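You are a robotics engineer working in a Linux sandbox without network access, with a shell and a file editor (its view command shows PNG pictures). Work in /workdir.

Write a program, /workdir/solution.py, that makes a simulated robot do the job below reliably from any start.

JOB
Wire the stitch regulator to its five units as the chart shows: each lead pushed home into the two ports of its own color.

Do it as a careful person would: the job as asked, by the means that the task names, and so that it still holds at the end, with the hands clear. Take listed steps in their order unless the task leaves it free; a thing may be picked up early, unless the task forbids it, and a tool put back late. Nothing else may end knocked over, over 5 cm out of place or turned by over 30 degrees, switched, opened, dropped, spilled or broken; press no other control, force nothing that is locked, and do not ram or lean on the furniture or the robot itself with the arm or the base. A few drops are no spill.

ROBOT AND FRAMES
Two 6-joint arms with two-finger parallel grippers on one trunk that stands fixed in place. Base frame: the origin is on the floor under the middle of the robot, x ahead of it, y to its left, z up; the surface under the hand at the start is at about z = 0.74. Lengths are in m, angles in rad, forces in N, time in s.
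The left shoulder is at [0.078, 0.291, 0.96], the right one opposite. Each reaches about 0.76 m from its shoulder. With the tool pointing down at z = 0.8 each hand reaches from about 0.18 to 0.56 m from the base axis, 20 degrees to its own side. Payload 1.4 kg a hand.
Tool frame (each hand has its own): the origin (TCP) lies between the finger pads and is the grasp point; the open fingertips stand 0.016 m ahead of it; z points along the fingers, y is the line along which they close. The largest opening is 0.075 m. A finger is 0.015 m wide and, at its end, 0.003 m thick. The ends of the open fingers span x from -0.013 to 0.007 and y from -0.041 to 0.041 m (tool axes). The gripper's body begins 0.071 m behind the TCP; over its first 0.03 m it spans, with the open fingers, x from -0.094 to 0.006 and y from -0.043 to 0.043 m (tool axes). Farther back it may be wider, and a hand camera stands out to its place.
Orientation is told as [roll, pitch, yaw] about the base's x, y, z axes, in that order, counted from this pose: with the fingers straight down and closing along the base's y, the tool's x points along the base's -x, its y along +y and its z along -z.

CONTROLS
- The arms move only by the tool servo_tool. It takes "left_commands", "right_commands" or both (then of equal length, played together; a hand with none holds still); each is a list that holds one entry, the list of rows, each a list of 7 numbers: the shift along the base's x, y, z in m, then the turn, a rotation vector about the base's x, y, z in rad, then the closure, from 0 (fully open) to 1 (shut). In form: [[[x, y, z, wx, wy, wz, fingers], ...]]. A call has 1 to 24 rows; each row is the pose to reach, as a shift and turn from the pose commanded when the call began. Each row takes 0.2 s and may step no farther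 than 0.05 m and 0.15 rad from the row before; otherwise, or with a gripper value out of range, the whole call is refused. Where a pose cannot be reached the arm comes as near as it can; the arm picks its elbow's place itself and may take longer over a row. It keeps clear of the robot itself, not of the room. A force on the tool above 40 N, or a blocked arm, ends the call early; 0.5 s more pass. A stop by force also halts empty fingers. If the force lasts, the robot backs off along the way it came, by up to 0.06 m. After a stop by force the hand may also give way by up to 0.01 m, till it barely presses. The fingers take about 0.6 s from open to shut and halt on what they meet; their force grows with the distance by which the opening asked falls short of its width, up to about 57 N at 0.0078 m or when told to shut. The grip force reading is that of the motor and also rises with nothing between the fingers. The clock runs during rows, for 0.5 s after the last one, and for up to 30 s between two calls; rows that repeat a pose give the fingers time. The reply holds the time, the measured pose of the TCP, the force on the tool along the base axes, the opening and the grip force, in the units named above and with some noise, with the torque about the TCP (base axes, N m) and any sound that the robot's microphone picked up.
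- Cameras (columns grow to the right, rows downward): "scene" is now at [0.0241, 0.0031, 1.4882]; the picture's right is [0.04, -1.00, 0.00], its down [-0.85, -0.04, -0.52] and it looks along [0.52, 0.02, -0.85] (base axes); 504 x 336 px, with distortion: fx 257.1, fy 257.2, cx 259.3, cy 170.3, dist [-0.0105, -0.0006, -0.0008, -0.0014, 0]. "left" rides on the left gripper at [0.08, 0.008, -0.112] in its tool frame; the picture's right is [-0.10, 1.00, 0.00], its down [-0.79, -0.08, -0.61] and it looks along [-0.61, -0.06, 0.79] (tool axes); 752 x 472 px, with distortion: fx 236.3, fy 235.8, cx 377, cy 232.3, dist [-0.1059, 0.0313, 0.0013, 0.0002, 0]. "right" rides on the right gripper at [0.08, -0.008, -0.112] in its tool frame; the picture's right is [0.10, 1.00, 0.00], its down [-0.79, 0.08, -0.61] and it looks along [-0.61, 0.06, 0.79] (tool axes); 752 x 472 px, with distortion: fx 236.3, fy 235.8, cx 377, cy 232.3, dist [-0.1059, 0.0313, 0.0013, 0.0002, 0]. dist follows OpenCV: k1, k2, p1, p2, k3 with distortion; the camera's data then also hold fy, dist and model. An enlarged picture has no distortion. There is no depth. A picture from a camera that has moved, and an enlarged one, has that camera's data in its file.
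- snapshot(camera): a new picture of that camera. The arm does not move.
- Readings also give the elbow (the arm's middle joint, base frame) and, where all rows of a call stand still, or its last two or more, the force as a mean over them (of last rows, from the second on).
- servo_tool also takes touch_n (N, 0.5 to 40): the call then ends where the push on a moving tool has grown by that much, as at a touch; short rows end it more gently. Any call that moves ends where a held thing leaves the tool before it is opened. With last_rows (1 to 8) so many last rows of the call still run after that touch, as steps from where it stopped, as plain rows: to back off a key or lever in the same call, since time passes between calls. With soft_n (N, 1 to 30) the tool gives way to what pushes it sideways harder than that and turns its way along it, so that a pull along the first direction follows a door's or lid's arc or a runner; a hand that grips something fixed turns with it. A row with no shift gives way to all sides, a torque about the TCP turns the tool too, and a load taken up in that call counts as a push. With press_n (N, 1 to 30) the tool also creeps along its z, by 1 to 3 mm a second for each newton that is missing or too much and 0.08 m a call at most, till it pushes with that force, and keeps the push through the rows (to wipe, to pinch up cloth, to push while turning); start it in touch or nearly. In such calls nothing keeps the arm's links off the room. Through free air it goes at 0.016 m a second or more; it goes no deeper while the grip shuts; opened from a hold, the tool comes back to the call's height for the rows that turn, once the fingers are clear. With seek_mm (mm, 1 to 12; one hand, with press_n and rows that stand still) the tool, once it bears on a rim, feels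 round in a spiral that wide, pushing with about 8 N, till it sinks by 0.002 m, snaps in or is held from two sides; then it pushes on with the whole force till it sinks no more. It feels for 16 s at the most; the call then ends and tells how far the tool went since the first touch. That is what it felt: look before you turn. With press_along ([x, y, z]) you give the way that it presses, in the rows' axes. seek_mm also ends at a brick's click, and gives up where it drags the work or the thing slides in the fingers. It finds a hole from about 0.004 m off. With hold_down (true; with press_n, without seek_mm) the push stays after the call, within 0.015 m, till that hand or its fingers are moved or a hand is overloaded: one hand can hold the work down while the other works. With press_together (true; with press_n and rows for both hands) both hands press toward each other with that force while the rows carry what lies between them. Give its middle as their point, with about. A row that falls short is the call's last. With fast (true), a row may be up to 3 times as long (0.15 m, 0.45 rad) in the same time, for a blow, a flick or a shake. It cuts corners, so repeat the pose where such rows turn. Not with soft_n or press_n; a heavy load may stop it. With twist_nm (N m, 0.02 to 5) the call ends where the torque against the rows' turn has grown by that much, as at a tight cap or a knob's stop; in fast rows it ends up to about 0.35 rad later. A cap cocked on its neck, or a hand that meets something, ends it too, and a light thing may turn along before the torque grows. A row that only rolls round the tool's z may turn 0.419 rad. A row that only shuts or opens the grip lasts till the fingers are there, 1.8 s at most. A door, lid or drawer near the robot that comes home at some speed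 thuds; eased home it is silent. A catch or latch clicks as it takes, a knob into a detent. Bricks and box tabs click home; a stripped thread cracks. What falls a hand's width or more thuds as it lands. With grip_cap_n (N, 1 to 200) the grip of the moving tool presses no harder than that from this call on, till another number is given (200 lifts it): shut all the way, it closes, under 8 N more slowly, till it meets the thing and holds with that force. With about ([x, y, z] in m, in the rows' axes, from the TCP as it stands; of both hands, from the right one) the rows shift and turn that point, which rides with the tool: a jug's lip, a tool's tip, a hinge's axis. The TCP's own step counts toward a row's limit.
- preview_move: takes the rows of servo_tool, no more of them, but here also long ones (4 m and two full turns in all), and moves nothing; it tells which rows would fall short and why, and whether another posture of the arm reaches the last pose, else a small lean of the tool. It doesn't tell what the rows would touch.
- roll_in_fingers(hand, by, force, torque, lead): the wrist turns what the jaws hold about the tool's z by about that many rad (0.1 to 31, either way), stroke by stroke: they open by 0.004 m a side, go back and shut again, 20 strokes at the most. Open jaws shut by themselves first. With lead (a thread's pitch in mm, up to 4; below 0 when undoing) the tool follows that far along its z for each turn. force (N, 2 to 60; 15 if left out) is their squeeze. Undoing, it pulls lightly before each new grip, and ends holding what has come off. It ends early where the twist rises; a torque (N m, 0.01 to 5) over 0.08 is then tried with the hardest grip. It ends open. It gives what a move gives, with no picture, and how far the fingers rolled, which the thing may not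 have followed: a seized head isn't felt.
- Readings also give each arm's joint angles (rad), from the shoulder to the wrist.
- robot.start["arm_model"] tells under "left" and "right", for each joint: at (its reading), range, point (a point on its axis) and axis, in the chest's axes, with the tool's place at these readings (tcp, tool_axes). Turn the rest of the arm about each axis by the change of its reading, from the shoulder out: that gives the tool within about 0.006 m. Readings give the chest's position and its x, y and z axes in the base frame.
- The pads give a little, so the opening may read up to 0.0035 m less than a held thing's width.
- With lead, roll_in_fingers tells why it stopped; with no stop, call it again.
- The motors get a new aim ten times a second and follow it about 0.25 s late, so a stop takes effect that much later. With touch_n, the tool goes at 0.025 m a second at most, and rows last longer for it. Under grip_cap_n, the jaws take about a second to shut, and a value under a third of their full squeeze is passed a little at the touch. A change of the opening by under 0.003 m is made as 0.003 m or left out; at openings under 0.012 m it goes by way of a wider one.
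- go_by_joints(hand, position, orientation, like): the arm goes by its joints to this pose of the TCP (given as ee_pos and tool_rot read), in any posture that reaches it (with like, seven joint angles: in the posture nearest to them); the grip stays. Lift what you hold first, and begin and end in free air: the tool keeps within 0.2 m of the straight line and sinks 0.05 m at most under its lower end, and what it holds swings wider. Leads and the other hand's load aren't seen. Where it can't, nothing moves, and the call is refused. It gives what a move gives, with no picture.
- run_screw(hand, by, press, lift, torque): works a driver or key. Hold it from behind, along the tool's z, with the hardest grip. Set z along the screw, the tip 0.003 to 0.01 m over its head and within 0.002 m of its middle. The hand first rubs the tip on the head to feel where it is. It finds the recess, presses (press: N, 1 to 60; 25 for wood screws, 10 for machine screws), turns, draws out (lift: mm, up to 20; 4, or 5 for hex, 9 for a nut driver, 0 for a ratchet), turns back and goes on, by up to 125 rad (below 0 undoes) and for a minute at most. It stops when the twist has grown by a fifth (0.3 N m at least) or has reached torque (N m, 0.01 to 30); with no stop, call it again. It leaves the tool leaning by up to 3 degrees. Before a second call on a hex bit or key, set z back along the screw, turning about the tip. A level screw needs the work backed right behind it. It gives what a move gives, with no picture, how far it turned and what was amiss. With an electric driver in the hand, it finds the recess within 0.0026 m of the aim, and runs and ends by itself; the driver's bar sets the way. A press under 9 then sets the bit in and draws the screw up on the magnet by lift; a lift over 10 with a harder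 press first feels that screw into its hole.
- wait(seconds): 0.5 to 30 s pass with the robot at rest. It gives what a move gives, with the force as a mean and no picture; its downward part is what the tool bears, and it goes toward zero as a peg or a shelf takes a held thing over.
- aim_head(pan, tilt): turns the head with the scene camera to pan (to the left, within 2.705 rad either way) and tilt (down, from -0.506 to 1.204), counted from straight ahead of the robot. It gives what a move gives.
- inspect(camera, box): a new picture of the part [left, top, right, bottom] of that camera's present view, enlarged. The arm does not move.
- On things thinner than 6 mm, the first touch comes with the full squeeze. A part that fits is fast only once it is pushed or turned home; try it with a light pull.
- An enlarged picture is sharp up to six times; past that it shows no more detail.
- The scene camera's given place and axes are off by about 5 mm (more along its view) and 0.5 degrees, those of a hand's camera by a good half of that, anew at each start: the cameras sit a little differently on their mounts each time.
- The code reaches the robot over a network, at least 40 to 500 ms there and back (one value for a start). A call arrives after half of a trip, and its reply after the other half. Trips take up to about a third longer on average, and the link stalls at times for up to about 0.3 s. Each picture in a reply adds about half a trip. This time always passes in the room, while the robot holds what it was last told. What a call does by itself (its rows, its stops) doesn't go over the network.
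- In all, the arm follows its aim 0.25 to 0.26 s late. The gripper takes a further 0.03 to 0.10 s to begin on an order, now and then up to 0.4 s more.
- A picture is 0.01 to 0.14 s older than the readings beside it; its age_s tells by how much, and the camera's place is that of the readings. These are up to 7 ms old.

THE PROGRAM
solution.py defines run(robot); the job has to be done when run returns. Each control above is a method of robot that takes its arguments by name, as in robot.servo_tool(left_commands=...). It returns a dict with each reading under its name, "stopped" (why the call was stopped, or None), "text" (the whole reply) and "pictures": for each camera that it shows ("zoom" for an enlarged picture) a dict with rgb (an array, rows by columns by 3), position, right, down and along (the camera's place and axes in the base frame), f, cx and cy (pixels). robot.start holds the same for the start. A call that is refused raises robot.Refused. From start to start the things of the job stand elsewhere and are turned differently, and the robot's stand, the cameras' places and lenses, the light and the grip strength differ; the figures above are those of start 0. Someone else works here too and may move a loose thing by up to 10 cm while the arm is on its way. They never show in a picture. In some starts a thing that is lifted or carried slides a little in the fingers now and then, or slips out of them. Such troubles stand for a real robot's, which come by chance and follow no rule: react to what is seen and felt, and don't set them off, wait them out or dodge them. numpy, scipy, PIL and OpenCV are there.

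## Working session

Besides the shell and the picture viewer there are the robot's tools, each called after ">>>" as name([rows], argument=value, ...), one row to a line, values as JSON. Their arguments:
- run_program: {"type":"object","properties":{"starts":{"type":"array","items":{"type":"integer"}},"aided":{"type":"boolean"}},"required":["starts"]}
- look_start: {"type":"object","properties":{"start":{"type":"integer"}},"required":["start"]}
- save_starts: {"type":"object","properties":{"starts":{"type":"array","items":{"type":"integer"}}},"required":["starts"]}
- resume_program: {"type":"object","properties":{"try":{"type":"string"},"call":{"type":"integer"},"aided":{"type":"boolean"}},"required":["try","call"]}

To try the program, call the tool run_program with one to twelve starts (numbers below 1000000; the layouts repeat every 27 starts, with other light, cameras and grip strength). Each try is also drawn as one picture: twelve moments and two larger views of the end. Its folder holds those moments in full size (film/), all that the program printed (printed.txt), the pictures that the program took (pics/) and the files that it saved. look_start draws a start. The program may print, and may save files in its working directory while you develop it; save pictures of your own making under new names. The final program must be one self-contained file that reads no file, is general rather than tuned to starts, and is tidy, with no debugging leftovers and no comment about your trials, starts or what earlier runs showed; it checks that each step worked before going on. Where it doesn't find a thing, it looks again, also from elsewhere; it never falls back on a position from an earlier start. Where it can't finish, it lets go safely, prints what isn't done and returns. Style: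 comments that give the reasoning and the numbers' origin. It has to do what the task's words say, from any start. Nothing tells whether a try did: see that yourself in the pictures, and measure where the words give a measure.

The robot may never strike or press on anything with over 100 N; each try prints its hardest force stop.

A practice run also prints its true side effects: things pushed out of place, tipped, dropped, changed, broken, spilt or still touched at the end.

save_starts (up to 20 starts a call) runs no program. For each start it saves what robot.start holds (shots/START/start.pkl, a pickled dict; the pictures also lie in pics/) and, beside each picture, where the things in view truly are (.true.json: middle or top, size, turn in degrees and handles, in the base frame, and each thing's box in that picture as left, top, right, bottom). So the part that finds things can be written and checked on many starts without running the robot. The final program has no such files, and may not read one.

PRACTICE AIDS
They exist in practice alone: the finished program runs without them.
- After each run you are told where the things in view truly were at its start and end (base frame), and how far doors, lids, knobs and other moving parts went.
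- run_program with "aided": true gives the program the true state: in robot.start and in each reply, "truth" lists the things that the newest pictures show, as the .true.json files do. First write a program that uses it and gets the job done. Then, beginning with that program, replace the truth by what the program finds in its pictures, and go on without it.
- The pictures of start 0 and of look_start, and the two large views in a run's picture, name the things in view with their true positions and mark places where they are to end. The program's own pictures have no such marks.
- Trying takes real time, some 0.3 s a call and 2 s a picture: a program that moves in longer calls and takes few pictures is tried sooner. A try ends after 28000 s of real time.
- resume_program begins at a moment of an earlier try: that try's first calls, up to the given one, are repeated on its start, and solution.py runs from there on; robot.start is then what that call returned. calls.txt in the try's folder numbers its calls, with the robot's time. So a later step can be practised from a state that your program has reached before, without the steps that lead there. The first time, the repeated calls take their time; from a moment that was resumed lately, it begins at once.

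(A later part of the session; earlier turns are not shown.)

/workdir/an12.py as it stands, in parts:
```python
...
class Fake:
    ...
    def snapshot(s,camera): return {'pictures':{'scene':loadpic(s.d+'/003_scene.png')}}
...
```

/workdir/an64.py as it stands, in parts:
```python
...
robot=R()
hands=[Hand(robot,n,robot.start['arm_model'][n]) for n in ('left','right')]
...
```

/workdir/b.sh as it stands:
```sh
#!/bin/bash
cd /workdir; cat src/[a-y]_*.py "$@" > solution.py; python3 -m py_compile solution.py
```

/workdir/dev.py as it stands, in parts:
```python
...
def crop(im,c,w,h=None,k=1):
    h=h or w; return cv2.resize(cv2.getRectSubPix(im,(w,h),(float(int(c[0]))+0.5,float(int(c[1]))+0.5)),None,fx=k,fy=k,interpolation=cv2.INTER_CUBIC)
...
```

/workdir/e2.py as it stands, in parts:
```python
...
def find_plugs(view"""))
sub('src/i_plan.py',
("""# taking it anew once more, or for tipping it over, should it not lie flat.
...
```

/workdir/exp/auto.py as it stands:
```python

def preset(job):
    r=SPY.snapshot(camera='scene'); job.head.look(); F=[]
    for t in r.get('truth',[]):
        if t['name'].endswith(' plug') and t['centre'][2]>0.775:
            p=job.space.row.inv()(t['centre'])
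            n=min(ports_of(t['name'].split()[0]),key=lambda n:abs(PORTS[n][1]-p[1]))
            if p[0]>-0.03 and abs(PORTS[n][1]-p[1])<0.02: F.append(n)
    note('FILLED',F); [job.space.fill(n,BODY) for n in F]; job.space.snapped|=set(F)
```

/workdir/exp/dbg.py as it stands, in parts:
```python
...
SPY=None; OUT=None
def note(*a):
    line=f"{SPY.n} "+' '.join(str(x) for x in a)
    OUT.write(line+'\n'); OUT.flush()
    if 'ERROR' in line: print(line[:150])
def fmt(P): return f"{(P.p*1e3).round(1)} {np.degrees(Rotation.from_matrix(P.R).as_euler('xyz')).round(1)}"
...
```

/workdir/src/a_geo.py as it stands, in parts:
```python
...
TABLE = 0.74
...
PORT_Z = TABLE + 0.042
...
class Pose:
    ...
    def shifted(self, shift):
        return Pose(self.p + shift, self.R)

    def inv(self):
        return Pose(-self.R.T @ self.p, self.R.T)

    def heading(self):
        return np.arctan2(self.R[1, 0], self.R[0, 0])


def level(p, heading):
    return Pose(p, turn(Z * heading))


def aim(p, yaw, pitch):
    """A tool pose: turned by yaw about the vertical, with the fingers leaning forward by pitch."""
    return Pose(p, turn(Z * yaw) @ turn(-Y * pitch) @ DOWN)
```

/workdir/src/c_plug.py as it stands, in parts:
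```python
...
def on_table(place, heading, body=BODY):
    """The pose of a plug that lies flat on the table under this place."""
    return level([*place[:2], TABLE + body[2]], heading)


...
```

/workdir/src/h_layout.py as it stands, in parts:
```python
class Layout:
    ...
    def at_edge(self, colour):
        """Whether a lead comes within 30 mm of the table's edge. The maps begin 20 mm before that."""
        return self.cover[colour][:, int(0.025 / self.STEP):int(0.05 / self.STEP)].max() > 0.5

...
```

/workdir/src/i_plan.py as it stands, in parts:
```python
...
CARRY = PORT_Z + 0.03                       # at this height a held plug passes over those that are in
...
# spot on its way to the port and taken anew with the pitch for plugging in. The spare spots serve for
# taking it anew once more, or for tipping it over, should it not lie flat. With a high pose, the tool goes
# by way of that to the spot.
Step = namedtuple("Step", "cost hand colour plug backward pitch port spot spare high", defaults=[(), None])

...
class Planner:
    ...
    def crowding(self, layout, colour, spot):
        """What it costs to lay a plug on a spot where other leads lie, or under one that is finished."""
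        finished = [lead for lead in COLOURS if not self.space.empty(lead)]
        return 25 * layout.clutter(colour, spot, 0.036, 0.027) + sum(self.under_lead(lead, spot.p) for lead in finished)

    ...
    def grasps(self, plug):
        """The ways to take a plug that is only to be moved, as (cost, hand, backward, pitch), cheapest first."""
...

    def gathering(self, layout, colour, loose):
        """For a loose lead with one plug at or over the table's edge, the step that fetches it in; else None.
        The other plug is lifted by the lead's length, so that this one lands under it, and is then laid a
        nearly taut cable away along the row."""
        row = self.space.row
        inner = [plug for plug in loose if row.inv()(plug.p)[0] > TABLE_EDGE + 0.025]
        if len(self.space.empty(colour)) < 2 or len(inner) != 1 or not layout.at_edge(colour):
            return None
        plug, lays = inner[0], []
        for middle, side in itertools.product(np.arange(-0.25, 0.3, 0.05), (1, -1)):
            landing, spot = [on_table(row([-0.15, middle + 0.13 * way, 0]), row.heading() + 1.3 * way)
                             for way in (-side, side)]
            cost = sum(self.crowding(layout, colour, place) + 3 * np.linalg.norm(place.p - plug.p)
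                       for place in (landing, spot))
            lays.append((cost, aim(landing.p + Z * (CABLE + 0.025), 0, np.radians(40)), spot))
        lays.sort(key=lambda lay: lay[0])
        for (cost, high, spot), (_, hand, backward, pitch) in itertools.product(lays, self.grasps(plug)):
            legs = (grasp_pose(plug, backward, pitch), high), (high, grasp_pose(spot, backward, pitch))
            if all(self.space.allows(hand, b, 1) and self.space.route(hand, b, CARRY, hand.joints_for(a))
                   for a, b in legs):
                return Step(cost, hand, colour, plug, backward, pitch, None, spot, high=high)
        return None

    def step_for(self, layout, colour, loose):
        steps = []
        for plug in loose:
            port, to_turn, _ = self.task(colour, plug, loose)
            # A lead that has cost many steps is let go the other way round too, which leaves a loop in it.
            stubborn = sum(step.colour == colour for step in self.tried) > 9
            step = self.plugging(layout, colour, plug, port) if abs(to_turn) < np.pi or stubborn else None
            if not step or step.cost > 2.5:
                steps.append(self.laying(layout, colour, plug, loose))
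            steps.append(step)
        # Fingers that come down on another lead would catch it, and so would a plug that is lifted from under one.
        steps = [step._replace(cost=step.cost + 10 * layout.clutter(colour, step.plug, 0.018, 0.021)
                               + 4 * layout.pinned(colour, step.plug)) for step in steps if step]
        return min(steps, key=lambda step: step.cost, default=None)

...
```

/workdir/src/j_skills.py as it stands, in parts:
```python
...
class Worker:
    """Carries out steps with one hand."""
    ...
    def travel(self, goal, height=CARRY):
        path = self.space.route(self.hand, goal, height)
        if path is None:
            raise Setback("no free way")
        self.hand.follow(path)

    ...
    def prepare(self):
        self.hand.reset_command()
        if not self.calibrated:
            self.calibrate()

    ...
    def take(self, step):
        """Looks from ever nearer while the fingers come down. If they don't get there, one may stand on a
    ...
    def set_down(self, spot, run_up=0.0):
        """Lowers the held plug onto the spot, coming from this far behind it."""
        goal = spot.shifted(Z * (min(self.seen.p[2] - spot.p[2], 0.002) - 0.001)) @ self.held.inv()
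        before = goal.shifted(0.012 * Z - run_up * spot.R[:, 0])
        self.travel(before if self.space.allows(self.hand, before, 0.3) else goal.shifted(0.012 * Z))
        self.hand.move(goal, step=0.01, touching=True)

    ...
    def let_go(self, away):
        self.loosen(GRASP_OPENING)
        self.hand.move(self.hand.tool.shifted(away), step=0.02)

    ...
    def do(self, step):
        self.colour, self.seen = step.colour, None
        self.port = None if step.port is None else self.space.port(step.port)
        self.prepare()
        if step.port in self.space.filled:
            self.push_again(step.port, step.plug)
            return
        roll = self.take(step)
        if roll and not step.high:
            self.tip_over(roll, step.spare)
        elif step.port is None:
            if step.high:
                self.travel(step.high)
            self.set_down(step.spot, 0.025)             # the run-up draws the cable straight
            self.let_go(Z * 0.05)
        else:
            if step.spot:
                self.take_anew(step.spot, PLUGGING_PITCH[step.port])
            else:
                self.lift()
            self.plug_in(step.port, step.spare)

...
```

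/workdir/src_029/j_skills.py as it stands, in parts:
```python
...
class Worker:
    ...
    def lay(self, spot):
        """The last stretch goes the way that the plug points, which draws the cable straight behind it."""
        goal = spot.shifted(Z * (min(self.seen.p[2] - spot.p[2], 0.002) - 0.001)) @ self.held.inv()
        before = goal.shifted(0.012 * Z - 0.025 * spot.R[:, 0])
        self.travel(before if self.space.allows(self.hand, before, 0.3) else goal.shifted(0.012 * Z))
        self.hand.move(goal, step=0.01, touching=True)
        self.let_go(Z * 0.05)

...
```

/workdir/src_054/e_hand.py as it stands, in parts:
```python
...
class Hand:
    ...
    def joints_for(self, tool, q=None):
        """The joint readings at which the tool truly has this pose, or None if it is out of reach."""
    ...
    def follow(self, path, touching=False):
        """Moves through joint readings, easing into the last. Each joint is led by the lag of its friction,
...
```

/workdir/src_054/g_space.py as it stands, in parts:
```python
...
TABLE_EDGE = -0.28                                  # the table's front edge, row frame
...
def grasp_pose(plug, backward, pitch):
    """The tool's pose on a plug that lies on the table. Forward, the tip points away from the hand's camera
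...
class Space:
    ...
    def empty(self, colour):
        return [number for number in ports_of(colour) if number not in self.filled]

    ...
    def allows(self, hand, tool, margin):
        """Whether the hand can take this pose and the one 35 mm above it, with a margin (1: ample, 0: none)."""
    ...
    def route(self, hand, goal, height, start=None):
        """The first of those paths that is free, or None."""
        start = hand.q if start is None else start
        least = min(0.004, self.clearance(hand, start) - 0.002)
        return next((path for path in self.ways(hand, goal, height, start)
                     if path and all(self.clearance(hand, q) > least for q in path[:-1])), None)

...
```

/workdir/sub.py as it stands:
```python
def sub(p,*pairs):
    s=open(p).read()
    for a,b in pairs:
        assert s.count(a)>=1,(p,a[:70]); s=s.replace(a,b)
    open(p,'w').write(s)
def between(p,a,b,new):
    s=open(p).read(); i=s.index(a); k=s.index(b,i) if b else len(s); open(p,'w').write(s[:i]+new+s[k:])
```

```bash
cd /workdir; grep -n "def travel" -A32 src/j_skills.py; grep -n "def set_down" -A28 src/j_skills.py; grep -n "def route" -A32 src/g_space.py; grep -n "TABLE_EDGE =" src/*.py; grep -n "^def aim" -A12 src/*.py; cat exp/dbg.py | head -90
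```

```text
30:    def travel(self, goal, height=CARRY):
31-        path = self.space.route(self.hand, goal, height)
32-        if path is None:
33-            raise Setback("no free way")
34-        self.hand.follow(path)
35-
36-    def calibrate(self):
37-        """The camera's seat on the hand from the fingers, then the arm's errors from views of the row."""
38-        hand = self.hand
39-        hand.opening = OPENING
40-        for x, y, yaw in ((-0.19, 0.2, 0), (-0.17, 0.12, -25), (-0.20, 0.28, 20)):
41-            self.travel(aim(self.row([x, y * hand.side, 0.09]), np.radians(yaw) * hand.side, 0))
42-            hand.look()
43-            view = hand.look(hand.tool.p, 3)
44-            tool, share = fit_fingers(view, hand.tool)
45-            note(hand.name, "fingers", d6(tool - hand.tool), round(share, 2))  #DBG
46-            if share > 0.6:
47-                hand.mount = tool.inv() @ view.pose
48-                break
49-        else:
50-            raise Setback("the fingers were not made out")
51-        sightings = 0
52-        for x, y, z, yaw, pitch in ((-0.12, 0.2, 0.06, 0, 25), (-0.07, 0.06, 0.045, -15, 30),
53-                                    (-0.08, 0.22, 0.045, 20, 15), (-0.09, 0.12, 0.05, 0, 35),
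54-                                    (-0.10, 0.26, 0.05, -15, 30)):
55-            self.travel(aim(self.row([x, y * hand.side, z]), np.radians(yaw) * hand.side, np.radians(pitch)))
56-            sightings += self.sight()
57-            if sightings == 3:
58-                break
59-        if sightings < 2:
60-            raise Setback("the hand's camera did not find the ports")
61-        self.calibrated = True
62-
203:    def set_down(self, spot, run_up=0.0):
204-        """Lowers the held plug onto the spot, coming from this far behind it."""
205-        goal = spot.shifted(Z * (min(self.seen.p[2] - spot.p[2], 0.002) - 0.001)) @ self.held.inv()
206-        before = goal.shifted(0.012 * Z - run_up * spot.R[:, 0])
207-        self.travel(before if self.space.allows(self.hand, before, 0.3) else goal.shifted(0.012 * Z))
208-        self.hand.move(goal, step=0.01, touching=True)
209-
210-    def loosen(self, opening):
211-        hand = self.hand
212-        hand.opening, hand.pull = opening, np.zeros(6)
213-        hand.send([hand.q] * 3)
214-        self.held = None
215-
216-    def let_go(self, away):
217-        self.loosen(GRASP_OPENING)
218-        self.hand.move(self.hand.tool.shifted(away), step=0.02)
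219-
220-    # --- plugging in ---
221-    def fit_between(self, view, guess, doubts, front=True):
222-        """The pose in the tool's frame of a plug between the fingers, and the share of its outline that fits."""
223-        tool = self.hand.tool
224-
225-        def hidden(points, places):
226-            x, y, _ = tool.inv()(places).T              # the pads sink in and hide a little of the sides
227-            at_pads = (np.abs(y) > self.body[1] - 0.0018) & (x < FINGER_ENDS[0, 0] + 0.001)
228-            return at_pads if front else at_pads | (points[:, 0] > 0)
229-
230-        fit, share = fit_plug(view, tool @ guess, self.colour, doubts, hidden=hidden, body=self.body)
231-        return tool.inv() @ fit, share
131:    def route(self, hand, goal, height, start=None):
132-        """The first of those paths that is free, or None."""
133-        start = hand.q if start is None else start
134-        least = min(0.004, self.clearance(hand, start) - 0.002)
135-        return next((path for path in self.ways(hand, goal, height, start)
136-                     if path and all(self.clearance(hand, q) > least for q in path[:-1])), None)
137-
138-    def way_out(self, hand):
139-        """A path to the parking place: a free one, else the one with the most room."""
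140-        goal, height = park_pose(hand), PORT_Z + 0.08
141-        paths = (path for path in self.ways(hand, goal, height, hand.q) if path)
142-        return self.route(hand, goal, height) or max(paths, key=lambda path: min(self.clearance(hand, q) for q in path),
143-                                                     default=hand.swing(goal, hand.q))
src/g_space.py:17:TABLE_EDGE = -0.28                                  # the table's front edge, row frame
src/a_geo.py:94:def aim(p, yaw, pitch):
src/a_geo.py-95-    """A tool pose: turned by yaw about the vertical, with the fingers leaning forward by pitch."""
src/a_geo.py-96-    return Pose(p, turn(Z * yaw) @ turn(-Y * pitch) @ DOWN)


import pickle, time
np.set_printoptions(precision=4,suppress=True,linewidth=200)
STEPS=50
FILLED=[]
def preset(job): pass
class Spy:
    def __init__(s,r): s.r=r; s.start=r.start; s.Refused=r.Refused; s.n=0; s.log=[]; s.truth=r.start.get('truth',[]); s.np=0; s.clock=0; s.moves=[]; s.pics=[]
    def __getattr__(s,name):
        def f(**k):
            r=getattr(s.r,name)(**k); s.n+=1; s.clock=r.get('clock',s.clock)
            s.log.append((s.n,name,k,{a:b for a,b in r.items() if a!='pictures'}))
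            if r.get('truth'): s.truth=r['truth']
            ex=[l for l in r['text'].split('\n') if l.strip() and not l.startswith(('left_','right_','chest','head','clock','left joints','right joints','stops so far','heard','stopped in'))]
            if name not in('snapshot','inspect') and (r['stopped'] or ex): note('  !',name,r['stopped'],ex)
            return r
        return f
SPY=None; OUT=None
def note(*a):
    line=f"{SPY.n} "+' '.join(str(x) for x in a)
    OUT.write(line+'\n'); OUT.flush()
    if 'ERROR' in line: print(line[:150])
def fmt(P): return f"{(P.p*1e3).round(1)} {np.degrees(Rotation.from_matrix(P.R).as_euler('xyz')).round(1)}"
def f2(P): return f"({P.p[0]*1e3:.0f},{P.p[1]*1e3:.0f} {np.degrees(P.heading())%360:.0f})"
def d6(d): return f"{(d[:3]*1e3).round(1)} {np.degrees(d[3:]).round(1)}"
def truth_of(p,colour):
    T=[t for t in SPY.truth if t['name']==colour+' plug']
    return min(T,key=lambda t:np.linalg.norm(p-t['centre'])) if T else None
def off_truth(fit,colour):
    t=fit and truth_of(fit.p,colour)
    return f"err {((fit.p-t['centre'])*1e3).round()} {np.degrees(wrap(fit.heading()-np.radians(t['yaw']+90))):.0f}" if t else ''
def tip_truth(colour,port):
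    t=truth_of(port.p,colour)
    return f"true {((port.inv()(t['centre'])+X*(BODY[0]+TIPS[colour][0]))*1e3).round()} {t['yaw']} {t['tilt']}" if t else ''
def note_tip(tag,w): note('  '+tag,fmt(w.port.inv()@w.hand.tool@w.tip()),w.hand.force,w.hand.heard,tip_truth(w.colour,w.port))
def trace(hand,start,path,way): SPY.moves.append((SPY.n,hand.name,start,np.array(path),way,hand.q,hand.lead.copy()))
def note_layout(row,layout,loose):
    note('LAYOUT t=%.0f'%SPY.clock,' '.join(c[:3]+':'+''.join(f2(row.inv()@p)+'%.1f'%s for s,p in layout.plugs[c][:len(loose[c])+1]) for c in COLOURS if layout.plugs[c]),' '.join(o[:3]+'>'+u[:3] for o,u,p in layout.crossings))
    if layout.seated: note('SEATED',' '.join(f"{n}:{p*1e3:.1f}/{s:.1f}" for n,(p,s) in sorted(layout.seated.items())))
def note_step(row,s,L):
    note('STEP %.1f'%s.cost,s.hand.name,s.colour,f2(row.inv()@s.plug),'B' if s.backward else 'A',round(np.degrees(s.pitch)),'->','' if s.spot is None else f2(row.inv()@s.spot),'' if s.port is None else s.port)
_look=Hand.look
def look(self,*a,**k):
    v=_look(self,*a,**k); SPY.pics.append((SPY.n,self.name,v.pose.p,v.pose.R,self.tool.p,self.tool.R,v.balance)); return v
Hand.look=look
_hlook=Head.look
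def hlook(self,*a,**k):
    v=_hlook(self,*a,**k); SPY.pics.append((SPY.n,'head',v.pose.p,v.pose.R,None,None,v.balance)); return v
Head.look=hlook
_run=run
def run(robot):
    global SPY,OUT
    SPY=Spy(robot); OUT=open('notes.txt','w')
    try: _run(SPY)
    except Exception:
        import traceback; note('ERROR',traceback.format_exc()); print(traceback.format_exc()[-600:])
    finally: pickle.dump((SPY.log,SPY.pics,SPY.moves),open('log.pkl','wb')); OUT.close(); print('calls',SPY.n,'clock',SPY.clock)
```

```bash
cd /workdir; sed -n 110,136p src/g_space.py; grep -n "def follow" -A40 src/e_hand.py; cat > exp/gath.py <<'E'

STEPS=1
_do=Worker.do
def do(self,step):
    if not step.high: return _do(self,step)
    self.colour, self.seen = step.colour, None
    self.port=None
    self.prepare(); self.take(step)
    def shot(tag):
        r=SPY.snapshot(camera='scene')
        note(tag, fmt(self.row.inv()@self.hand.tool), [(t['name'],(self.row.inv()(t['centre'])*1e3).round(),t.get('size')) for t in r.get('truth',[]) if t['name'].startswith('blue')])
    path=self.space.route(self.hand, step.high, CARRY)
    n=len(path)
    for k in range(3):
        self.hand.follow(path[k*n//3:(k+1)*n//3]); shot('up%d'%k)
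    goal=step.spot.shifted(Z*0.012)@self.held.inv()
    path=self.space.route(self.hand, goal, CARRY)
    n=len(path)
    for k in range(4):
        self.hand.follow(path[k*n//4:(k+1)*n//4]); shot('down%d'%k)
    self.set_down(step.spot); self.let_go(Z*0.05)
Worker.do=do
E
./b.sh exp/dbg.py exp/auto.py exp/gath.py
```

```text
            if hand.room(q) < 0.025 + 0.07 * margin or self.clearance(hand, q) < 0.001 + 0.006 * margin:
                return False
        return True

    def ways(self, hand, goal, height, start):
        """Paths up to a height, across and down to the goal: the plainest first, then higher ones, ones that
        keep farther from the row, one that rises last and one that swings by the joints."""
        now = hand.true_at(start)
        for higher, back in ((0, 0), (0, 0.05), (0.04, 0), (0.04, 0.05), (0.09, 0), (0.09, 0.06)):
            a, b = [pose.shifted(Z * max(height + higher - pose.p[2], 0)) for pose in (now, goal)]
            limit = max(a.p[0], b.p[0]) - back
            yield hand.path(a, *[pose.shifted(X * min(limit - pose.p[0], 0)) for pose in (a, b)], b, goal, start=start)
        a, b = [pose.shifted(Z * max(height - pose.p[2], 0)) for pose in (now, goal)]
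        if b.p[2] > a.p[2] + 0.05:
            yield hand.path(a, b.shifted(Z * (a.p[2] - b.p[2])), goal, start=start)
        up = hand.path(a, start=start) or [start]
        across = hand.swing(b, up[-1])
        if across and min(hand.true_at(q).p[2] for q in across) > height - 0.02:
            down = hand.path(goal, start=across[-1])
            yield down and up + across + down

    def route(self, hand, goal, height, start=None):
        """The first of those paths that is free, or None."""
        start = hand.q if start is None else start
        least = min(0.004, self.clearance(hand, start) - 0.002)
        return next((path for path in self.ways(hand, goal, height, start)
                     if path and all(self.clearance(hand, q) > least for q in path[:-1])), None)
180:    def follow(self, path, touching=False):
181-        """Moves through joint readings, easing into the last. Each joint is led by the lag of its friction,
182-        on the side it moves to. What the wrist misses in free air is made up for in the next move."""
183-        if path is None:
184-            raise Setback("out of reach")
185-        before = path[-2] if len(path) > 1 else self.q
186-        path = path[:-1] + [before + t * (path[-1] - before) for t in (0.65, 0.92, 1)]
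187-        lag, last, aims = self.pull + np.clip(self.lag - self.pull, -FRICTION, FRICTION), self.q, []
188-        for q in path:
189-            moves = np.abs(q - last) > 0.0006
190-            lag, last = np.where(moves, self.pull + np.sign(q - last) * FRICTION, lag), np.where(moves, q, last)
191-            aims.append(q + lag)
192-        why = self.send(aims)
193-        if why:
194-            raise Setback(why)
195-        if not touching:
196-            self.pull[3:] = np.clip(self.pull + 0.7 * (path[-1] - self.q), -0.02, 0.02)[3:]
197-
198-    def path(self, *goals, step=0.04, start=None):
199-        """Joint readings along straight lines through the goals, or None if part of it is out of reach."""
200-        path, q = [], self.q if start is None else start
201-        for goal in goals:
202-            now, end = self.true_at(q), self.joints_for(goal)
203-            if self.room(end) < -0.1:
204-                return None
205-            if path and np.linalg.norm(goal - now) < 0.001:
206-                continue
207-            # The turn about the vertical goes the way that the wrist's roll allows, even if it is the long way.
208-            spin = self.side * ((end[5] - end[0]) - (q[5] - q[0]))
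209-            spin += wrap(np.arctan2(-goal.R[0, 1], goal.R[1, 1]) - np.arctan2(-now.R[0, 1], now.R[1, 1]) - spin)
210-            tilt = turn_of(turn(-Z * spin) @ goal.R @ now.R.T)
211-            count = int(max(np.linalg.norm(goal.p - now.p) / step, np.hypot(spin, np.linalg.norm(tilt)) / 0.125)) + 1
212-            for t in np.arange(1, count + 1) / count:
213-                q = self.joints_for(Pose(now.p + t * (goal.p - now.p), turn(Z * spin * t) @ turn(tilt * t) @ now.R), q)
214-                if q is None or (q < self.limits[:, 0] + 0.01).any() or (q > self.limits[:, 1] - 0.01).any():
215-                    return None
216-                path.append(q)
217-        return path
218-
219-    def swing(self, goal, start):
220-        """Joint readings that go evenly from start to those of the goal, or None if that is out of reach."""
```

>>> resume_program(try="056_start1025", call=577, aided=true)

```text
start 1025: the program ran to its end; ended at 955 s after 69 calls; force stops 0; side effects: none; picture: runs/058_start1025/film.png
truly, at the start (base frame, m): black lead middle [0.461, 0.33, 0.743]; black plug middle [0.373, 0.398, 0.747], turned 105.0 degrees; black plug middle [0.395, 0.317, 0.747], turned 105.0 degrees; yellow lead middle [0.446, 0.15, 0.743]; yellow plug middle [0.341, 0.178, 0.747], turned 102.0 degrees; yellow plug middle [0.358, 0.096, 0.747], turned 102.0 degrees; green lead middle [0.471, -0.068, 0.744]; green plug middle [0.426, -0.063, 0.747], turned 68.0 degrees; green plug middle [0.395, -0.141, 0.747], turned 68.0 degrees; blue lead middle [0.417, -0.052, 0.743]; blue plug middle [0.315, -0.016, 0.747], turned 93.0 degrees; blue plug middle [0.32, -0.1, 0.747], turned 93.0 degrees; red lead middle [0.452, -0.336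, 0.743]; red plug middle [0.353, -0.332, 0.747], turned 97.0 degrees; red plug middle [0.364, -0.416, 0.747], turned 97.0 degrees
truly, at the end (base frame, m): black lead middle [0.449, 0.214, 0.76]; black plug middle [0.48, 0.335, 0.782], turned -90.0 degrees; black plug middle [0.48, 0.1, 0.782], turned -90.0 degrees; yellow lead middle [0.461, 0.151, 0.76]; yellow plug middle [0.481, 0.254, 0.782], turned -88.0 degrees; yellow plug middle [0.482, 0.05, 0.782], turned -90.0 degrees; green lead middle [0.396, 0.065, 0.762]; green plug middle [0.481, 0.0, 0.782], turned -90.0 degrees; green plug middle [0.481, 0.178, 0.782], turned -90.0 degrees; blue lead middle [0.218, -0.153, 0.668]; blue plug middle [0.321, -0.09, 0.749], turned 17.0 degrees; red lead middle [0.411, -0.214, 0.761]; red plug middle [0.49, -0.1, 0.782], turned -90.0 degrees; red plug middle [0.49, -0.315, 0.782], turned -90.0 degrees; quilting thread cone middle [0.425, 0.55, 0.79], turned -90.0 degrees
Not done: the blue lead is not home in the regulator; the blue lead is not home in its unit.
calls 69 clock 950.7
```

```bash
cd /workdir; tail -14 runs/058_start1025/notes.txt | cut -c1-300; ls runs/058_start1025/pics/*scene.png; python3 - <<'E'
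from PIL import Image
import glob
fs=sorted(glob.glob('runs/058_start1025/pics/*scene.png'))[-7:]
ims=[Image.open(f).crop((130,30,450,336)).resize((480,459)) for f in fs]
o=Image.new('RGB',(480*4,459*2))
for i,m in enumerate(ims): o.paste(m,(i%4*480,i//4*459))
o.save('o.png')
E
```

```text
39   see blue [-190.3 -204.8  -32.2] [ 89.6   2.5 -28.5] 0.93 err [-4.  4.  1.] 90
41   see blue [-189.7 -204.7  -32.5] [ 89.9   0.6 -28.6] 0.96 err [-3.  4.  1.] 90
43   see blue [-188.8 -204.8  -32.3] [ 89.9  -0.4 -28.6] 0.84 err [-3.  4.  1.] 90
43   grasp miss [-1.3 -2.8 -2. ] [ 1.6 -0.9  0.2]
44   width 0.0143 held [-7.1  0.  12.4] [180.  -14.6 180. ] seen [-7.1  2.9 12.4] [-89.8 -14.6 179.7]
46 up0 [-192.7 -218.9   64. ] [-179.8   18.2  154.6] [('blue lead', array([-258., -185.,  -76.]), None), ('blue plug', array([-245., -194., -255.]), [0.018, 0.015, 0.049]), ('blue plug', array([-179., -223.,   55.]), [0.018, 0.015, 0.049])]
48 up1 [-173.6 -266.   166.3] [-179.8   27.4  165.8] [('blue lead', array([-250., -241.,   18.]), None), ('blue plug', array([-266., -238., -165.]), [0.018, 0.015, 0.049]), ('blue plug', array([-156., -269.,  161.]), [0.018, 0.015, 0.049])]
50 up2 [-148.4 -330.8  297.6] [-179.9   39.5  179.6] [('blue lead', array([-234., -327.,  147.]), None), ('blue plug', array([-282., -328.,  -33.]), [0.018, 0.015, 0.049]), ('blue plug', array([-131., -332.,  295.]), [0.018, 0.015, 0.049])]
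52 down0 [-149.4 -288.   251.5] [ 179.9   34.7 -167.9] [('blue lead', array([-240., -306.,  106.]), None), ('blue plug', array([-289., -319.,  -73.]), [0.018, 0.015, 0.049]), ('blue plug', array([-133., -288.,  248.]), [0.018, 0.015, 0.049])]
54 down1 [-151.7 -204.8  161. ] [ 179.3   26.6 -143.2] [('blue lead', array([-241., -256.,   27.]), None), ('blue plug', array([-278., -270., -151.]), [0.018, 0.015, 0.049]), ('blue plug', array([-136., -200.,  156.]), [0.018, 0.015, 0.049])]
56 down2 [-154.2 -123.    73.7] [-179.8   18.5 -118.1] [('blue lead', array([-241., -219.,  -28.]), None), ('blue plug', array([-144., -117.,   65.]), [0.018, 0.015, 0.049])]
58 down3 [-153.7  -81.8  -14. ] [ 179.9   14.3 -105.2] [('blue lead', array([-241., -196.,  -60.]), None), ('blue plug', array([-146.,  -76.,  -25.]), [0.018, 0.015, 0.049])]
69 LAYOUT t=951 blu:(-173,-90 26)1.3 blu>bla gre>bla bla>yel bla>yel gre>yel
69 SEATED 0:-1.7/0.9 1:0.2/0.8 2:-0.7/0.9 3:-1.1/0.8 4:0.2/0.9 5:-0.4/0.9 7:-0.1/0.9 9:0.4/0.8
runs/058_start1025/pics/636_scene.png
runs/058_start1025/pics/639_scene.png
runs/058_start1025/pics/640_scene.png
runs/058_start1025/pics/678_scene.png
runs/058_start1025/pics/680_scene.png
runs/058_start1025/pics/682_scene.png
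runs/058_start1025/pics/684_scene.png
runs/058_start1025/pics/686_scene.png
runs/058_start1025/pics/688_scene.png
runs/058_start1025/pics/690_scene.png
```

View /workdir/o.png

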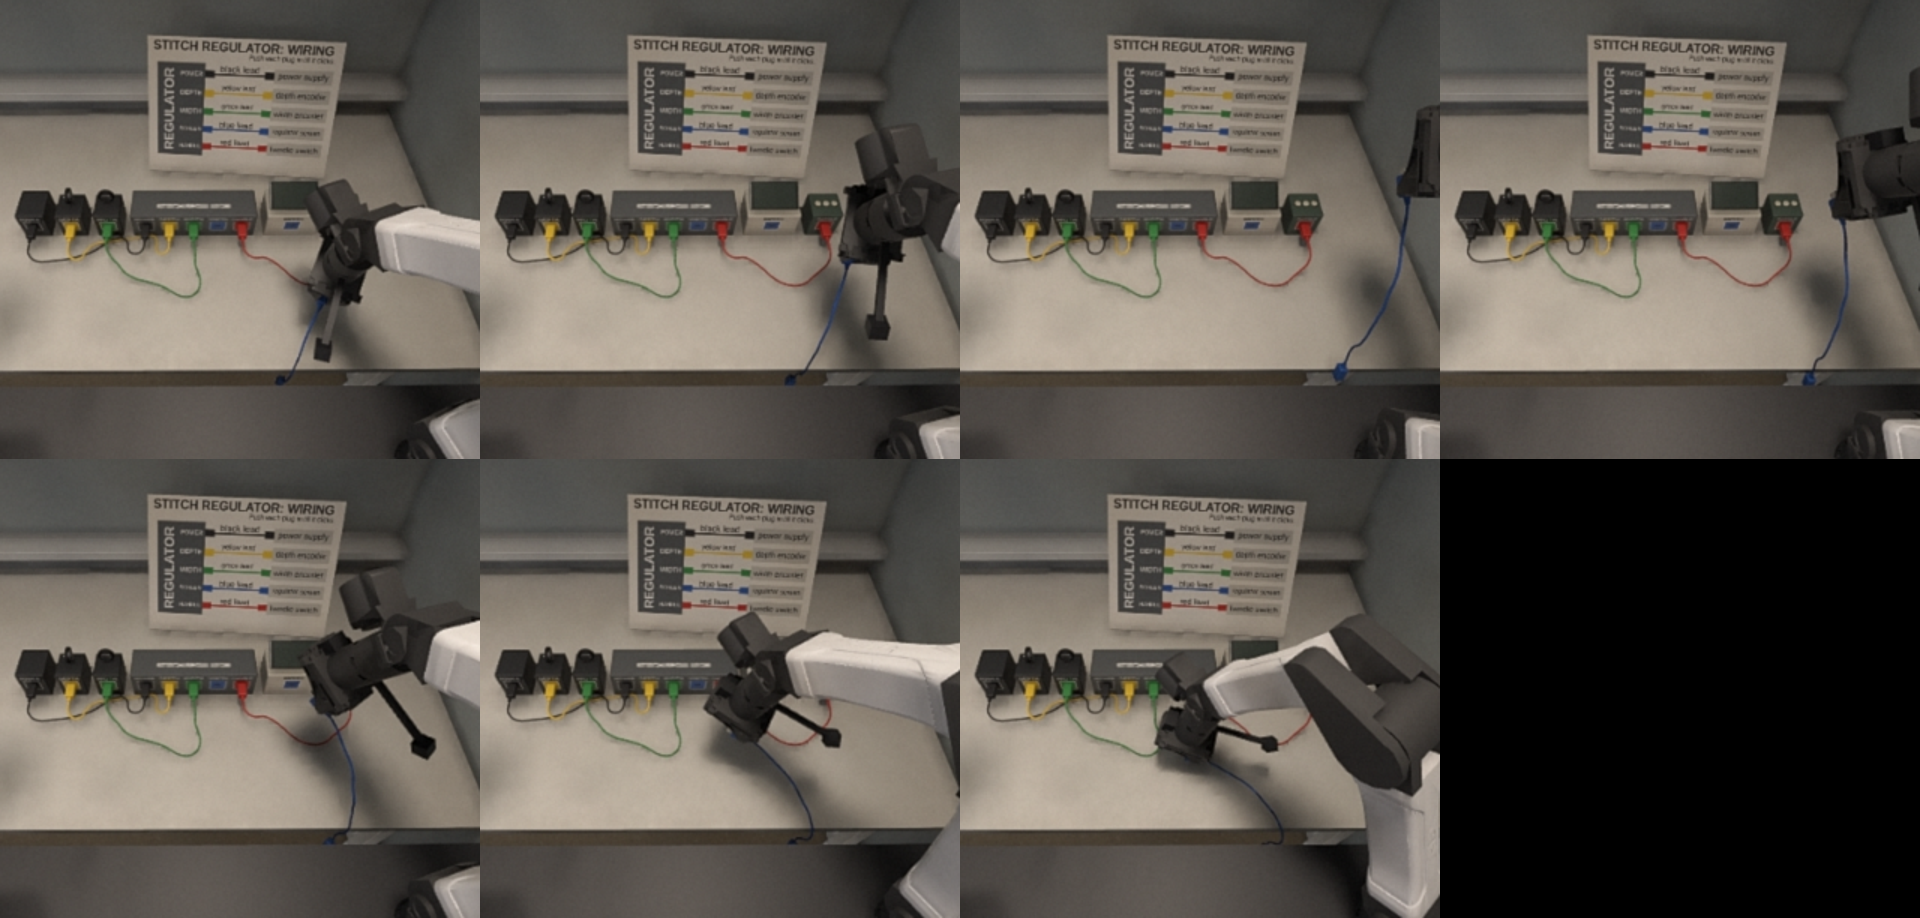

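```bash
cd /workdir; cat an68.py; sed -n 60,112p src/g_space.py
```

```text
import sys; sys.argv=['x']
exec(open('an64.py').read().split("if __name__")[0])
L.at_edge=lambda s,c: True
for rx,ry in ((0.495,0),(0.545,0.05),(0.495,0.1),(0.545,-0.05)):
    row=level([rx,ry,PORT_Z],0); space=Space(row); pl=Planner(hands,space)
    for x,y,h in ((-0.16,-0.22,-20),(-0.15,-0.12,225),(-0.17,-0.42,-20),(-0.1,0.0,0),(-0.12,0.3,20),(-0.2,0.1,180)):
        plug=on_table(row([x,y,0]),np.radians(h)); t=time.time()
        s=pl.gathering(L(),'blue',[plug])
        if s: print('%.1fs'%(time.time()-t),(row.inv()(s.high.p)*1e3).round(),end=' '); show(row,s)
        else: print('%.1fs'%(time.time()-t),None,rx,ry,x,y,h)
    """The least distance between balls and boxes."""
    outside = np.maximum(boxes[:, 0] - points[:, None], points[:, None] - boxes[:, 1])
    return (np.linalg.norm(np.maximum(outside, 0), axis=2) + np.minimum(outside.max(2), 0) - radii[:, None]).min()


class Space:
    def __init__(self, row):
        self.row = row
        self.filled = set()                         # numbers of the ports that have their plug
        self.snapped = set()                        # and of those where it was heard to snap in
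        self.first_seen = {}                        # by port and pose of the head: how far its plug seemed from home
        self.bodies = {}                            # by port: the half sizes of its plug as it stands there
        self.pushes = Counter()                     # by port: how often its plug was pushed again
        self.tippings = defaultdict(list)           # by colour: in which sense and where a plug was tipped over

    def fill(self, number, body):
        self.filled.add(number)
        self.first_seen[number], self.bodies[number] = {}, body

    def vacate(self, number):
        self.filled.discard(number)
        self.snapped.discard(number)

    def empty(self, colour):
        return [number for number in ports_of(colour) if number not in self.filled]

    def port(self, number):
        return self.row @ level([0, PORTS[number][1], 0], 0)

    def home(self, number, short=0.0):
        """The pose of a plug that is home, with its body against the plate, or so much short of that."""
        return self.port(number) @ level([-BODY[0] - short, 0, 0], 0)

    def clearance(self, hand, q):
        tool, joints, _ = hand.chain(q + hand.offsets(q))
        points = np.vstack([tool(HAND_BALLS[:, :3]), joints[3:5], np.linspace(joints[2], joints[3], 4)[:3]])
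        points = self.row.inv()(points + hand.errors[10:])
        radii = np.r_[HAND_BALLS[:, 3], [0.05] * 5]
        plugs = [[[-0.04, PORTS[n][1] - 0.009, -0.008], [0, PORTS[n][1] + 0.009, 0.008]] for n in self.filled]
        other = self.row.inv()([0.24, -0.30 * hand.side, 1.2]) + np.array([[-0.13, -0.06, -0.13], [0.13, 0.06, 0.2]])
        over_table = (points[:, 2] + PORT_Z - TABLE - radii)[48:]       # the fingers are meant to come near it
        tool, joints, _ = hand.chain(q)             # the controller goes by the readings
        own = gap(np.vstack([tool(HAND_BALLS[48:, :3]), joints[3:]]), np.r_[HAND_BALLS[48:, 3], [0.06] * 3], OWN_BODY)
        return min(gap(points, radii, np.array([*FIXTURES, *plugs, other])), over_table.min(), own)

    def allows(self, hand, tool, margin):
        """Whether the hand can take this pose and the one 35 mm above it, with a margin (1: ample, 0: none)."""
        q = None
        for pose in (tool, tool.shifted(Z * 0.035)):
            q = hand.joints_for(pose, q)
            if hand.room(q) < 0.025 + 0.07 * margin or self.clearance(hand, q) < 0.001 + 0.006 * margin:
                return False
        return True
```

```bash
cd /workdir; sed -n 1,58p src/g_space.py; cat > an69.py <<'E'
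import sys; sys.argv=['x']
exec(open('an64.py').read().split("if __name__")[0])
for rx,ry in ((0.495,0),(0.545,0.05)):
    row=level([rx,ry,PORT_Z],0); space=Space(row)
    hand=hands[1]
    for x in (-0.12,-0.08,-0.04):
      for y in (-0.33,-0.1,0.1):
        s=''
        for pitch in (15,30,45,60,75):
            s+=' p%d:'%pitch
            for yaw in (-60,-30,0,30,60):
                P=aim(row([x,y,0])+Z*(TABLE+0.40-PORT_Z),np.radians(yaw),np.radians(pitch))
                s+='#' if space.allows(hand,P,1) else '.'
        print(rx,x,y,s)
E
python3 an69.py
```

```text
# ---------------------------------------------------------------------------
# Room for the hands
# ---------------------------------------------------------------------------
# What stands on and round the table, as boxes (low and high corner) in the row's frame.
FIXTURES = np.array([
    [[0.0, -0.355, -1], [1, 0.375, 0.036]],         # the units
    [[0.010, 0.150, -1], [1, 0.285, 0.078]],        # the encoders' wheels
    [[0.008, -0.262, -1], [1, -0.148, 0.105]],      # the screen
    [[0.080, -0.30, -1], [1, 0.40, 0.40]],          # the chart
    [[-1, -1, -1], [1, -0.535, 1]],                 # the wall on the right
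    [[-0.12, 0.51, -1], [1, 1, 0.08]],              # the cone of thread
    [[-0.30, 0.58, -1], [1, 1, 0.35]]])             # the sewing machine
# The robot's own pedestal and shoulders, base frame, with the margin that its controller keeps.
OWN_BODY = np.array([[[-1, -1, 0], [0.160, 1, 0.885]], [[-1, -1, 0], [0.125, 1, 1.0]]])
TABLE_EDGE = -0.28                                  # the table's front edge, row frame
GRASP_OPENING = 0.036
FINGER_ENDS = np.array([[0.0053, 0, 0.0148], [-0.006, 0, 0.0166]])     # the two corners of a finger's end
# A plug is pushed in with the fingers leaning by this much, port by port: with less, their sloping backs meet
# the unit's upper edge before the plug is home (the screen is the highest); with more, the camera meets the
# table where the plug is picked up.
PLUGGING_PITCH = np.radians([35] * 8 + [38, 35])


def hand_balls():
    """The hand as balls (x, y, z, radius) in the tool's frame: the edges of the fingers, then body and camera."""
    edges = [((0.0053, 0.022, 0.0148), (0.006, 0.035, -0.071)), ((-0.006, 0.022, 0.0166), (-0.094, 0.035, -0.064))]
    fingers = [np.linspace(a, b, 12) * [1, side, 1] for a, b in edges for side in (1, -1)]
    body = itertools.product((-0.094, -0.044, 0.006), (-0.05, 0, 0.05), (-0.071, -0.101))
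    return np.vstack([np.c_[np.vstack(fingers), np.zeros(48)], [(*point, 0.002) for point in body],
                      [0.08, 0, -0.112, 0.032], [0.04, 0, -0.125, 0.02], [-0.044, 0, -0.14, 0.04]])


HAND_BALLS = hand_balls()


def grasp_pose(plug, backward, pitch):
    """The tool's pose on a plug that lies on the table. Forward, the tip points away from the hand's camera
    and the body's front stays free, as needed for plugging in. Backward, it can only be turned and moved.
    The fingers end 4 mm over the plug's underside, which is a cable's thickness."""
    R = aim(np.zeros(3), np.pi * backward, pitch).R
    ends = FINGER_ENDS @ R.T
    corner = X * (0.004 if backward else -0.010) + Z * (0.004 - BODY[2] + ends[0, 2] - ends[:, 2].min())
    tool = plug @ Pose(corner - ends[0], R)
    lowest = min(tool(FINGER_ENDS + Y * side * GRASP_OPENING / 2)[:, 2].min() for side in (1, -1))
    return tool.shifted(Z * max(TABLE + 0.002 - lowest, 0))


def park_pose(hand):
    """High and to the side, where the arm hides nothing of the table from the head."""
    return aim([0.29, 0.30 * hand.side, 1.09], 0, np.radians(30))


def ports_of(colour):
    return [number for number, port in enumerate(PORTS) if port[0] == colour]


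0.495 -0.12 -0.33  p15:..... p30:..... p45:.###. p60:.###. p75:####.
0.495 -0.12 -0.1  p15:..... p30:..... p45:..### p60:..### p75:..###
0.495 -0.12 0.1  p15:..... p30:..... p45:..... p60:...## p75:..###
0.495 -0.08 -0.33  p15:..... p30:..... p45:.###. p60:.###. p75:####.
0.495 -0.08 -0.1  p15:..... p30:..... p45:..### p60:..### p75:.####
0.495 -0.08 0.1  p15:..... p30:..... p45:..... p60:...## p75:..###
0.495 -0.04 -0.33  p15:..... p30:..... p45:.##.. p60:.###. p75:####.
0.495 -0.04 -0.1  p15:..... p30:..... p45:...#. p60:..### p75:.####
0.495 -0.04 0.1  p15:..... p30:..... p45:..... p60:..... p75:..###
0.545 -0.12 -0.33  p15:..... p30:..... p45:.###. p60:.###. p75:.####
0.545 -0.12 -0.1  p15:..... p30:..... p45:...#. p60:..### p75:..###
0.545 -0.12 0.1  p15:..... p30:..... p45:..... p60:..... p75:...##
0.545 -0.08 -0.33  p15:..... p30:..... p45:.###. p60:.###. p75:.####
0.545 -0.08 -0.1  p15:..... p30:..... p45:..... p60:..### p75:..###
0.545 -0.08 0.1  p15:..... p30:..... p45:..... p60:..... p75:...##
0.545 -0.04 -0.33  p15:..... p30:..... p45:..#.. p60:.###. p75:#####
0.545 -0.04 -0.1  p15:..... p30:..... p45:..... p60:..### p75:..###
0.545 -0.04 0.1  p15:..... p30:..... p45:..... p60:..... p75:.....
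```

```bash
cd /workdir; python3 - <<'E'
from sub import *
between('src/i_plan.py','    def gathering(self','    def step_for(self','''    def gathering(self, layout, colour, loose):
        """For a loose lead with one plug at or over the table's edge, the step that fetches it in; else None.
        The other plug is lifted till this one hangs free, 0.37 m below it and 0.09 m nearer to the robot.
        Then it is brought down in an arc along the row, so that the cable does not shove what has landed."""
        row = self.space.row
        inner = [plug for plug in loose if row.inv()(plug.p)[0] > TABLE_EDGE + 0.025]
        if len(self.space.empty(colour)) < 2 or len(inner) != 1 or not layout.at_edge(colour):
            return None
        plug, lays = inner[0], []
        for middle, side in itertools.product(np.arange(-0.25, 0.3, 0.05), (1, -1)):
            landing, spot = [on_table(row([-0.15, middle + 0.14 * way, 0]), row.heading() + 1.3 * way)
                             for way in (-side, side)]
            cost = sum(self.crowding(layout, colour, place) + 3 * np.linalg.norm(place.p - plug.p)
                       for place in (landing, spot))
            arc = [aim(landing.p + row.R @ [0.07, side * along, up], side * yaw, pitch)
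                   for along, up, yaw, pitch in ((0, 0.39, 0.35, 1.05), (0.18, 0.27, 0.7, 0.7))]
            lays.append((cost, arc, spot))
        lays.sort(key=lambda lay: lay[0])
        for (cost, arc, spot), (_, hand, backward, pitch) in itertools.product(lays, self.grasps(plug)):
            poses = [grasp_pose(plug, False, pitch), *arc, grasp_pose(spot, False, pitch)]
            if not backward and all(self.space.allows(hand, b, 1) and self.space.route(hand, b, 0, hand.joints_for(a))
                                    for a, b in zip(poses, poses[1:])):
                return Step(cost, hand, colour, plug, False, pitch, None, spot, arc=arc)
        return None

''')
sub('src/i_plan.py',("With a high pose, the tool goes\n# by way of that to the spot.","The arc holds poses that the\n# tool is to pass on its way to the spot."),('spare high", defaults=[(), None])','spare arc", defaults=[(), ()])'))
sub('src/j_skills.py',("if roll and not step.high:","if roll and not step.arc:"),("""            if step.high:
                self.travel(step.high)
""","""            for pose in step.arc:
                self.travel(pose)
"""))
E
sed -n 185,205p src/i_plan.py; sed -i 's/s.high.p/s.arc[0].p/' an68.py; ./b.sh exp/dbg.py; head -20 an64.py; python3 an68.py
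```

```text
                       for place in (landing, spot))
            arc = [aim(landing.p + row.R @ [0.07, side * along, up], side * yaw, pitch)
                   for along, up, yaw, pitch in ((0, 0.39, 0.35, 1.05), (0.18, 0.27, 0.7, 0.7))]
            lays.append((cost, arc, spot))
        lays.sort(key=lambda lay: lay[0])
        for (cost, arc, spot), (_, hand, backward, pitch) in itertools.product(lays, self.grasps(plug)):
            poses = [grasp_pose(plug, False, pitch), *arc, grasp_pose(spot, False, pitch)]
            if not backward and all(self.space.allows(hand, b, 1) and self.space.route(hand, b, 0, hand.joints_for(a))
                                    for a, b in zip(poses, poses[1:])):
                return Step(cost, hand, colour, plug, False, pitch, None, spot, arc=arc)
        return None

    def step_for(self, layout, colour, loose):
        steps = []
        for plug in loose:
            port, to_turn, _ = self.task(colour, plug, loose)
            # A lead that has cost many steps is let go the other way round too, which leaves a loop in it.
            stubborn = sum(step.colour == colour for step in self.tried) > 9
            step = self.plugging(layout, colour, plug, port) if abs(to_turn) < np.pi or stubborn else None
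            if not step or step.cost > 2.5:
                steps.append(self.laying(layout, colour, plug, loose))
import glob,pickle,sys,time
src=''.join(open(f).read() for f in sorted(glob.glob('src/[a-y]_*.py')))
exec(src)
def note(*a): pass
class R:
    Refused=Exception
    start=pickle.load(open(sorted(glob.glob('shots/*/start.pkl'))[0],'rb'))
robot=R()
hands=[Hand(robot,n,robot.start['arm_model'][n]) for n in ('left','right')]
for h in hands: h.q=h.joints_for(park_pose(h))
class L:
    crossings=[]
    def clutter(s,*a): return 0
    def pinned(s,*a): return 0
def f2(P): return f"({P.p[0]*1e3:.0f},{P.p[1]*1e3:.0f} {np.degrees(P.heading())%360:.0f})"
def show(row,s): print('STEP %.1f'%s.cost,s.hand.name,s.colour,f2(row.inv()@s.plug),'B' if s.backward else 'A',round(np.degrees(s.pitch)),'->','' if s.spot is None else f2(row.inv()@s.spot),'' if s.port is None else s.port, 'route', bool(space.route(s.hand,grasp_pose(s.plug,s.backward,s.pitch).shifted(Z*0.04),CARRY+0.04)))
if __name__=='__main__':
    row=level([0.545,-0.05,PORT_Z],0)
    space=Space(row)
    for n in range(10):
0.7s [ -80. -340.  355.] STEP 0.8 right blue (-160,-220 340) A 15 -> (-150,-60 74)  route True
2.3s [-80.  90. 355.] STEP 0.8 left blue (-150,-120 225) A 25 -> (-150,-190 286)  route True
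0.4s [ -80. -390.  355.] STEP 1.0 right blue (-170,-420 340) A 15 -> (-150,-110 74)  route True
0.6s [ -80. -140.  355.] STEP 0.9 right blue (-100,0 0) A 15 -> (-150,140 74)  route True
0.4s [-80. 110. 355.] STEP 0.9 left blue (-120,300 20) A 15 -> (-150,390 74)  route True
1.3s [ -80. -290.  355.] STEP 1.5 right blue (-200,100 180) A -12 -> (-150,-10 74)  route True
0.6s [ -80. -340.  355.] STEP 0.8 right blue (-160,-220 340) A 15 -> (-150,-60 74)  route True
2.7s [-80.  90. 355.] STEP 0.8 left blue (-150,-120 225) A 25 -> (-150,-190 286)  route True
0.4s [ -80. -390.  355.] STEP 1.0 right blue (-170,-420 340) A 15 -> (-150,-110 74)  route True
0.8s [-80. 140. 355.] STEP 0.9 left blue (-100,0 0) A 15 -> (-150,-140 286)  route True
0.4s [-80. 110. 355.] STEP 0.9 left blue (-120,300 20) A 15 -> (-150,390 74)  route True
0.6s None 0.545 0.05 -0.2 0.1 180
0.7s [ -80. -340.  355.] STEP 0.8 right blue (-160,-220 340) A 15 -> (-150,-60 74)  route True
2.3s [-80. -10. 355.] STEP 0.8 left blue (-150,-120 225) A 25 -> (-150,-290 286)  route True
0.4s [ -80. -390.  355.] STEP 1.0 right blue (-170,-420 340) A 15 -> (-150,-110 74)  route True
0.7s [-80. 140. 355.] STEP 0.9 left blue (-100,0 0) A 15 -> (-150,-140 286)  route True
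0.4s [-80. 110. 355.] STEP 0.9 left blue (-120,300 20) A 15 -> (-150,390 74)  route True
0.4s None 0.495 0.1 -0.2 0.1 180
0.4s [ -80. -340.  355.] STEP 0.8 right blue (-160,-220 340) A 15 -> (-150,-60 74)  route True
0.3s None 0.545 -0.05 -0.15 -0.12 225
0.4s [ -80. -390.  355.] STEP 1.0 right blue (-170,-420 340) A 15 -> (-150,-110 74)  route True
0.6s [ -80. -140.  355.] STEP 0.9 right blue (-100,0 0) A 15 -> (-150,140 74)  route True
0.4s [-80. 390. 355.] STEP 0.9 left blue (-120,300 20) A 15 -> (-150,110 286)  route True
0.7s None 0.545 -0.05 -0.2 0.1 180
```

```bash
cd /workdir; cat > exp/gath.py <<'E'

STEPS=6
_travel=Worker.travel
def travel(self,goal,height=CARRY):
    _travel(self,goal,height)
    if self.held and goal.p[2]>0.95:
        r=SPY.snapshot(camera='scene')
        note('  arc', fmt(self.row.inv()@self.hand.tool), [(t['name'],(self.row.inv()(t['centre'])*1e3).round()) for t in r.get('truth',[]) if t['name'].startswith('blue')])
Worker.travel=travel
E
./b.sh exp/dbg.py exp/auto.py exp/gath.py
```

```text
(no output)
```

>>> resume_program(try="056_start1025", call=577, aided=true)

```text
start 1025: the program ran to its end; ended at 1312 s after 296 calls; force stops 0; side effects: none; picture: runs/059_start1025/film.png
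truly, at the start (base frame, m): black lead middle [0.461, 0.33, 0.743]; black plug middle [0.373, 0.398, 0.747], turned 105.0 degrees; black plug middle [0.395, 0.317, 0.747], turned 105.0 degrees; yellow lead middle [0.446, 0.15, 0.743]; yellow plug middle [0.341, 0.178, 0.747], turned 102.0 degrees; yellow plug middle [0.358, 0.096, 0.747], turned 102.0 degrees; green lead middle [0.471, -0.068, 0.744]; green plug middle [0.426, -0.063, 0.747], turned 68.0 degrees; green plug middle [0.395, -0.141, 0.747], turned 68.0 degrees; blue lead middle [0.417, -0.052, 0.743]; blue plug middle [0.315, -0.016, 0.747], turned 93.0 degrees; blue plug middle [0.32, -0.1, 0.747], turned 93.0 degrees; red lead middle [0.452, -0.336, 0.743]; red plug middle [0.353, -0.332, 0.747], turned 97.0 degrees; red plug middle [0.364, -0.416, 0.747], turned 97.0 degrees
truly, at the end (base frame, m): black lead middle [0.449, 0.214, 0.76]; black plug middle [0.48, 0.335, 0.782], turned -90.0 degrees; black plug middle [0.48, 0.1, 0.782], turned -90.0 degrees; yellow lead middle [0.461, 0.151, 0.76]; yellow plug middle [0.481, 0.254, 0.782], turned -88.0 degrees; yellow plug middle [0.482, 0.05, 0.782], turned -90.0 degrees; green lead middle [0.396, 0.065, 0.762]; green plug middle [0.481, 0.0, 0.782], turned -90.0 degrees; green plug middle [0.481, 0.178, 0.782], turned -90.0 degrees; blue lead middle [0.385, -0.128, 0.761]; blue plug middle [0.479, -0.205, 0.782], turned -90.0 degrees; blue plug middle [0.479, -0.05, 0.782], turned -90.0 degrees; red lead middle [0.431, -0.204, 0.778]; red plug middle [0.49, -0.1, 0.782], turned -90.0 degrees; red plug middle [0.49, -0.315, 0.782], turned -90.0 degrees; quilting thread cone middle [0.425, 0.55, 0.79], turned -90.0 degrees
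Setback with the blue lead: the plug did not go in
All ten plugs are home.
calls 296 clock 1309.0
```

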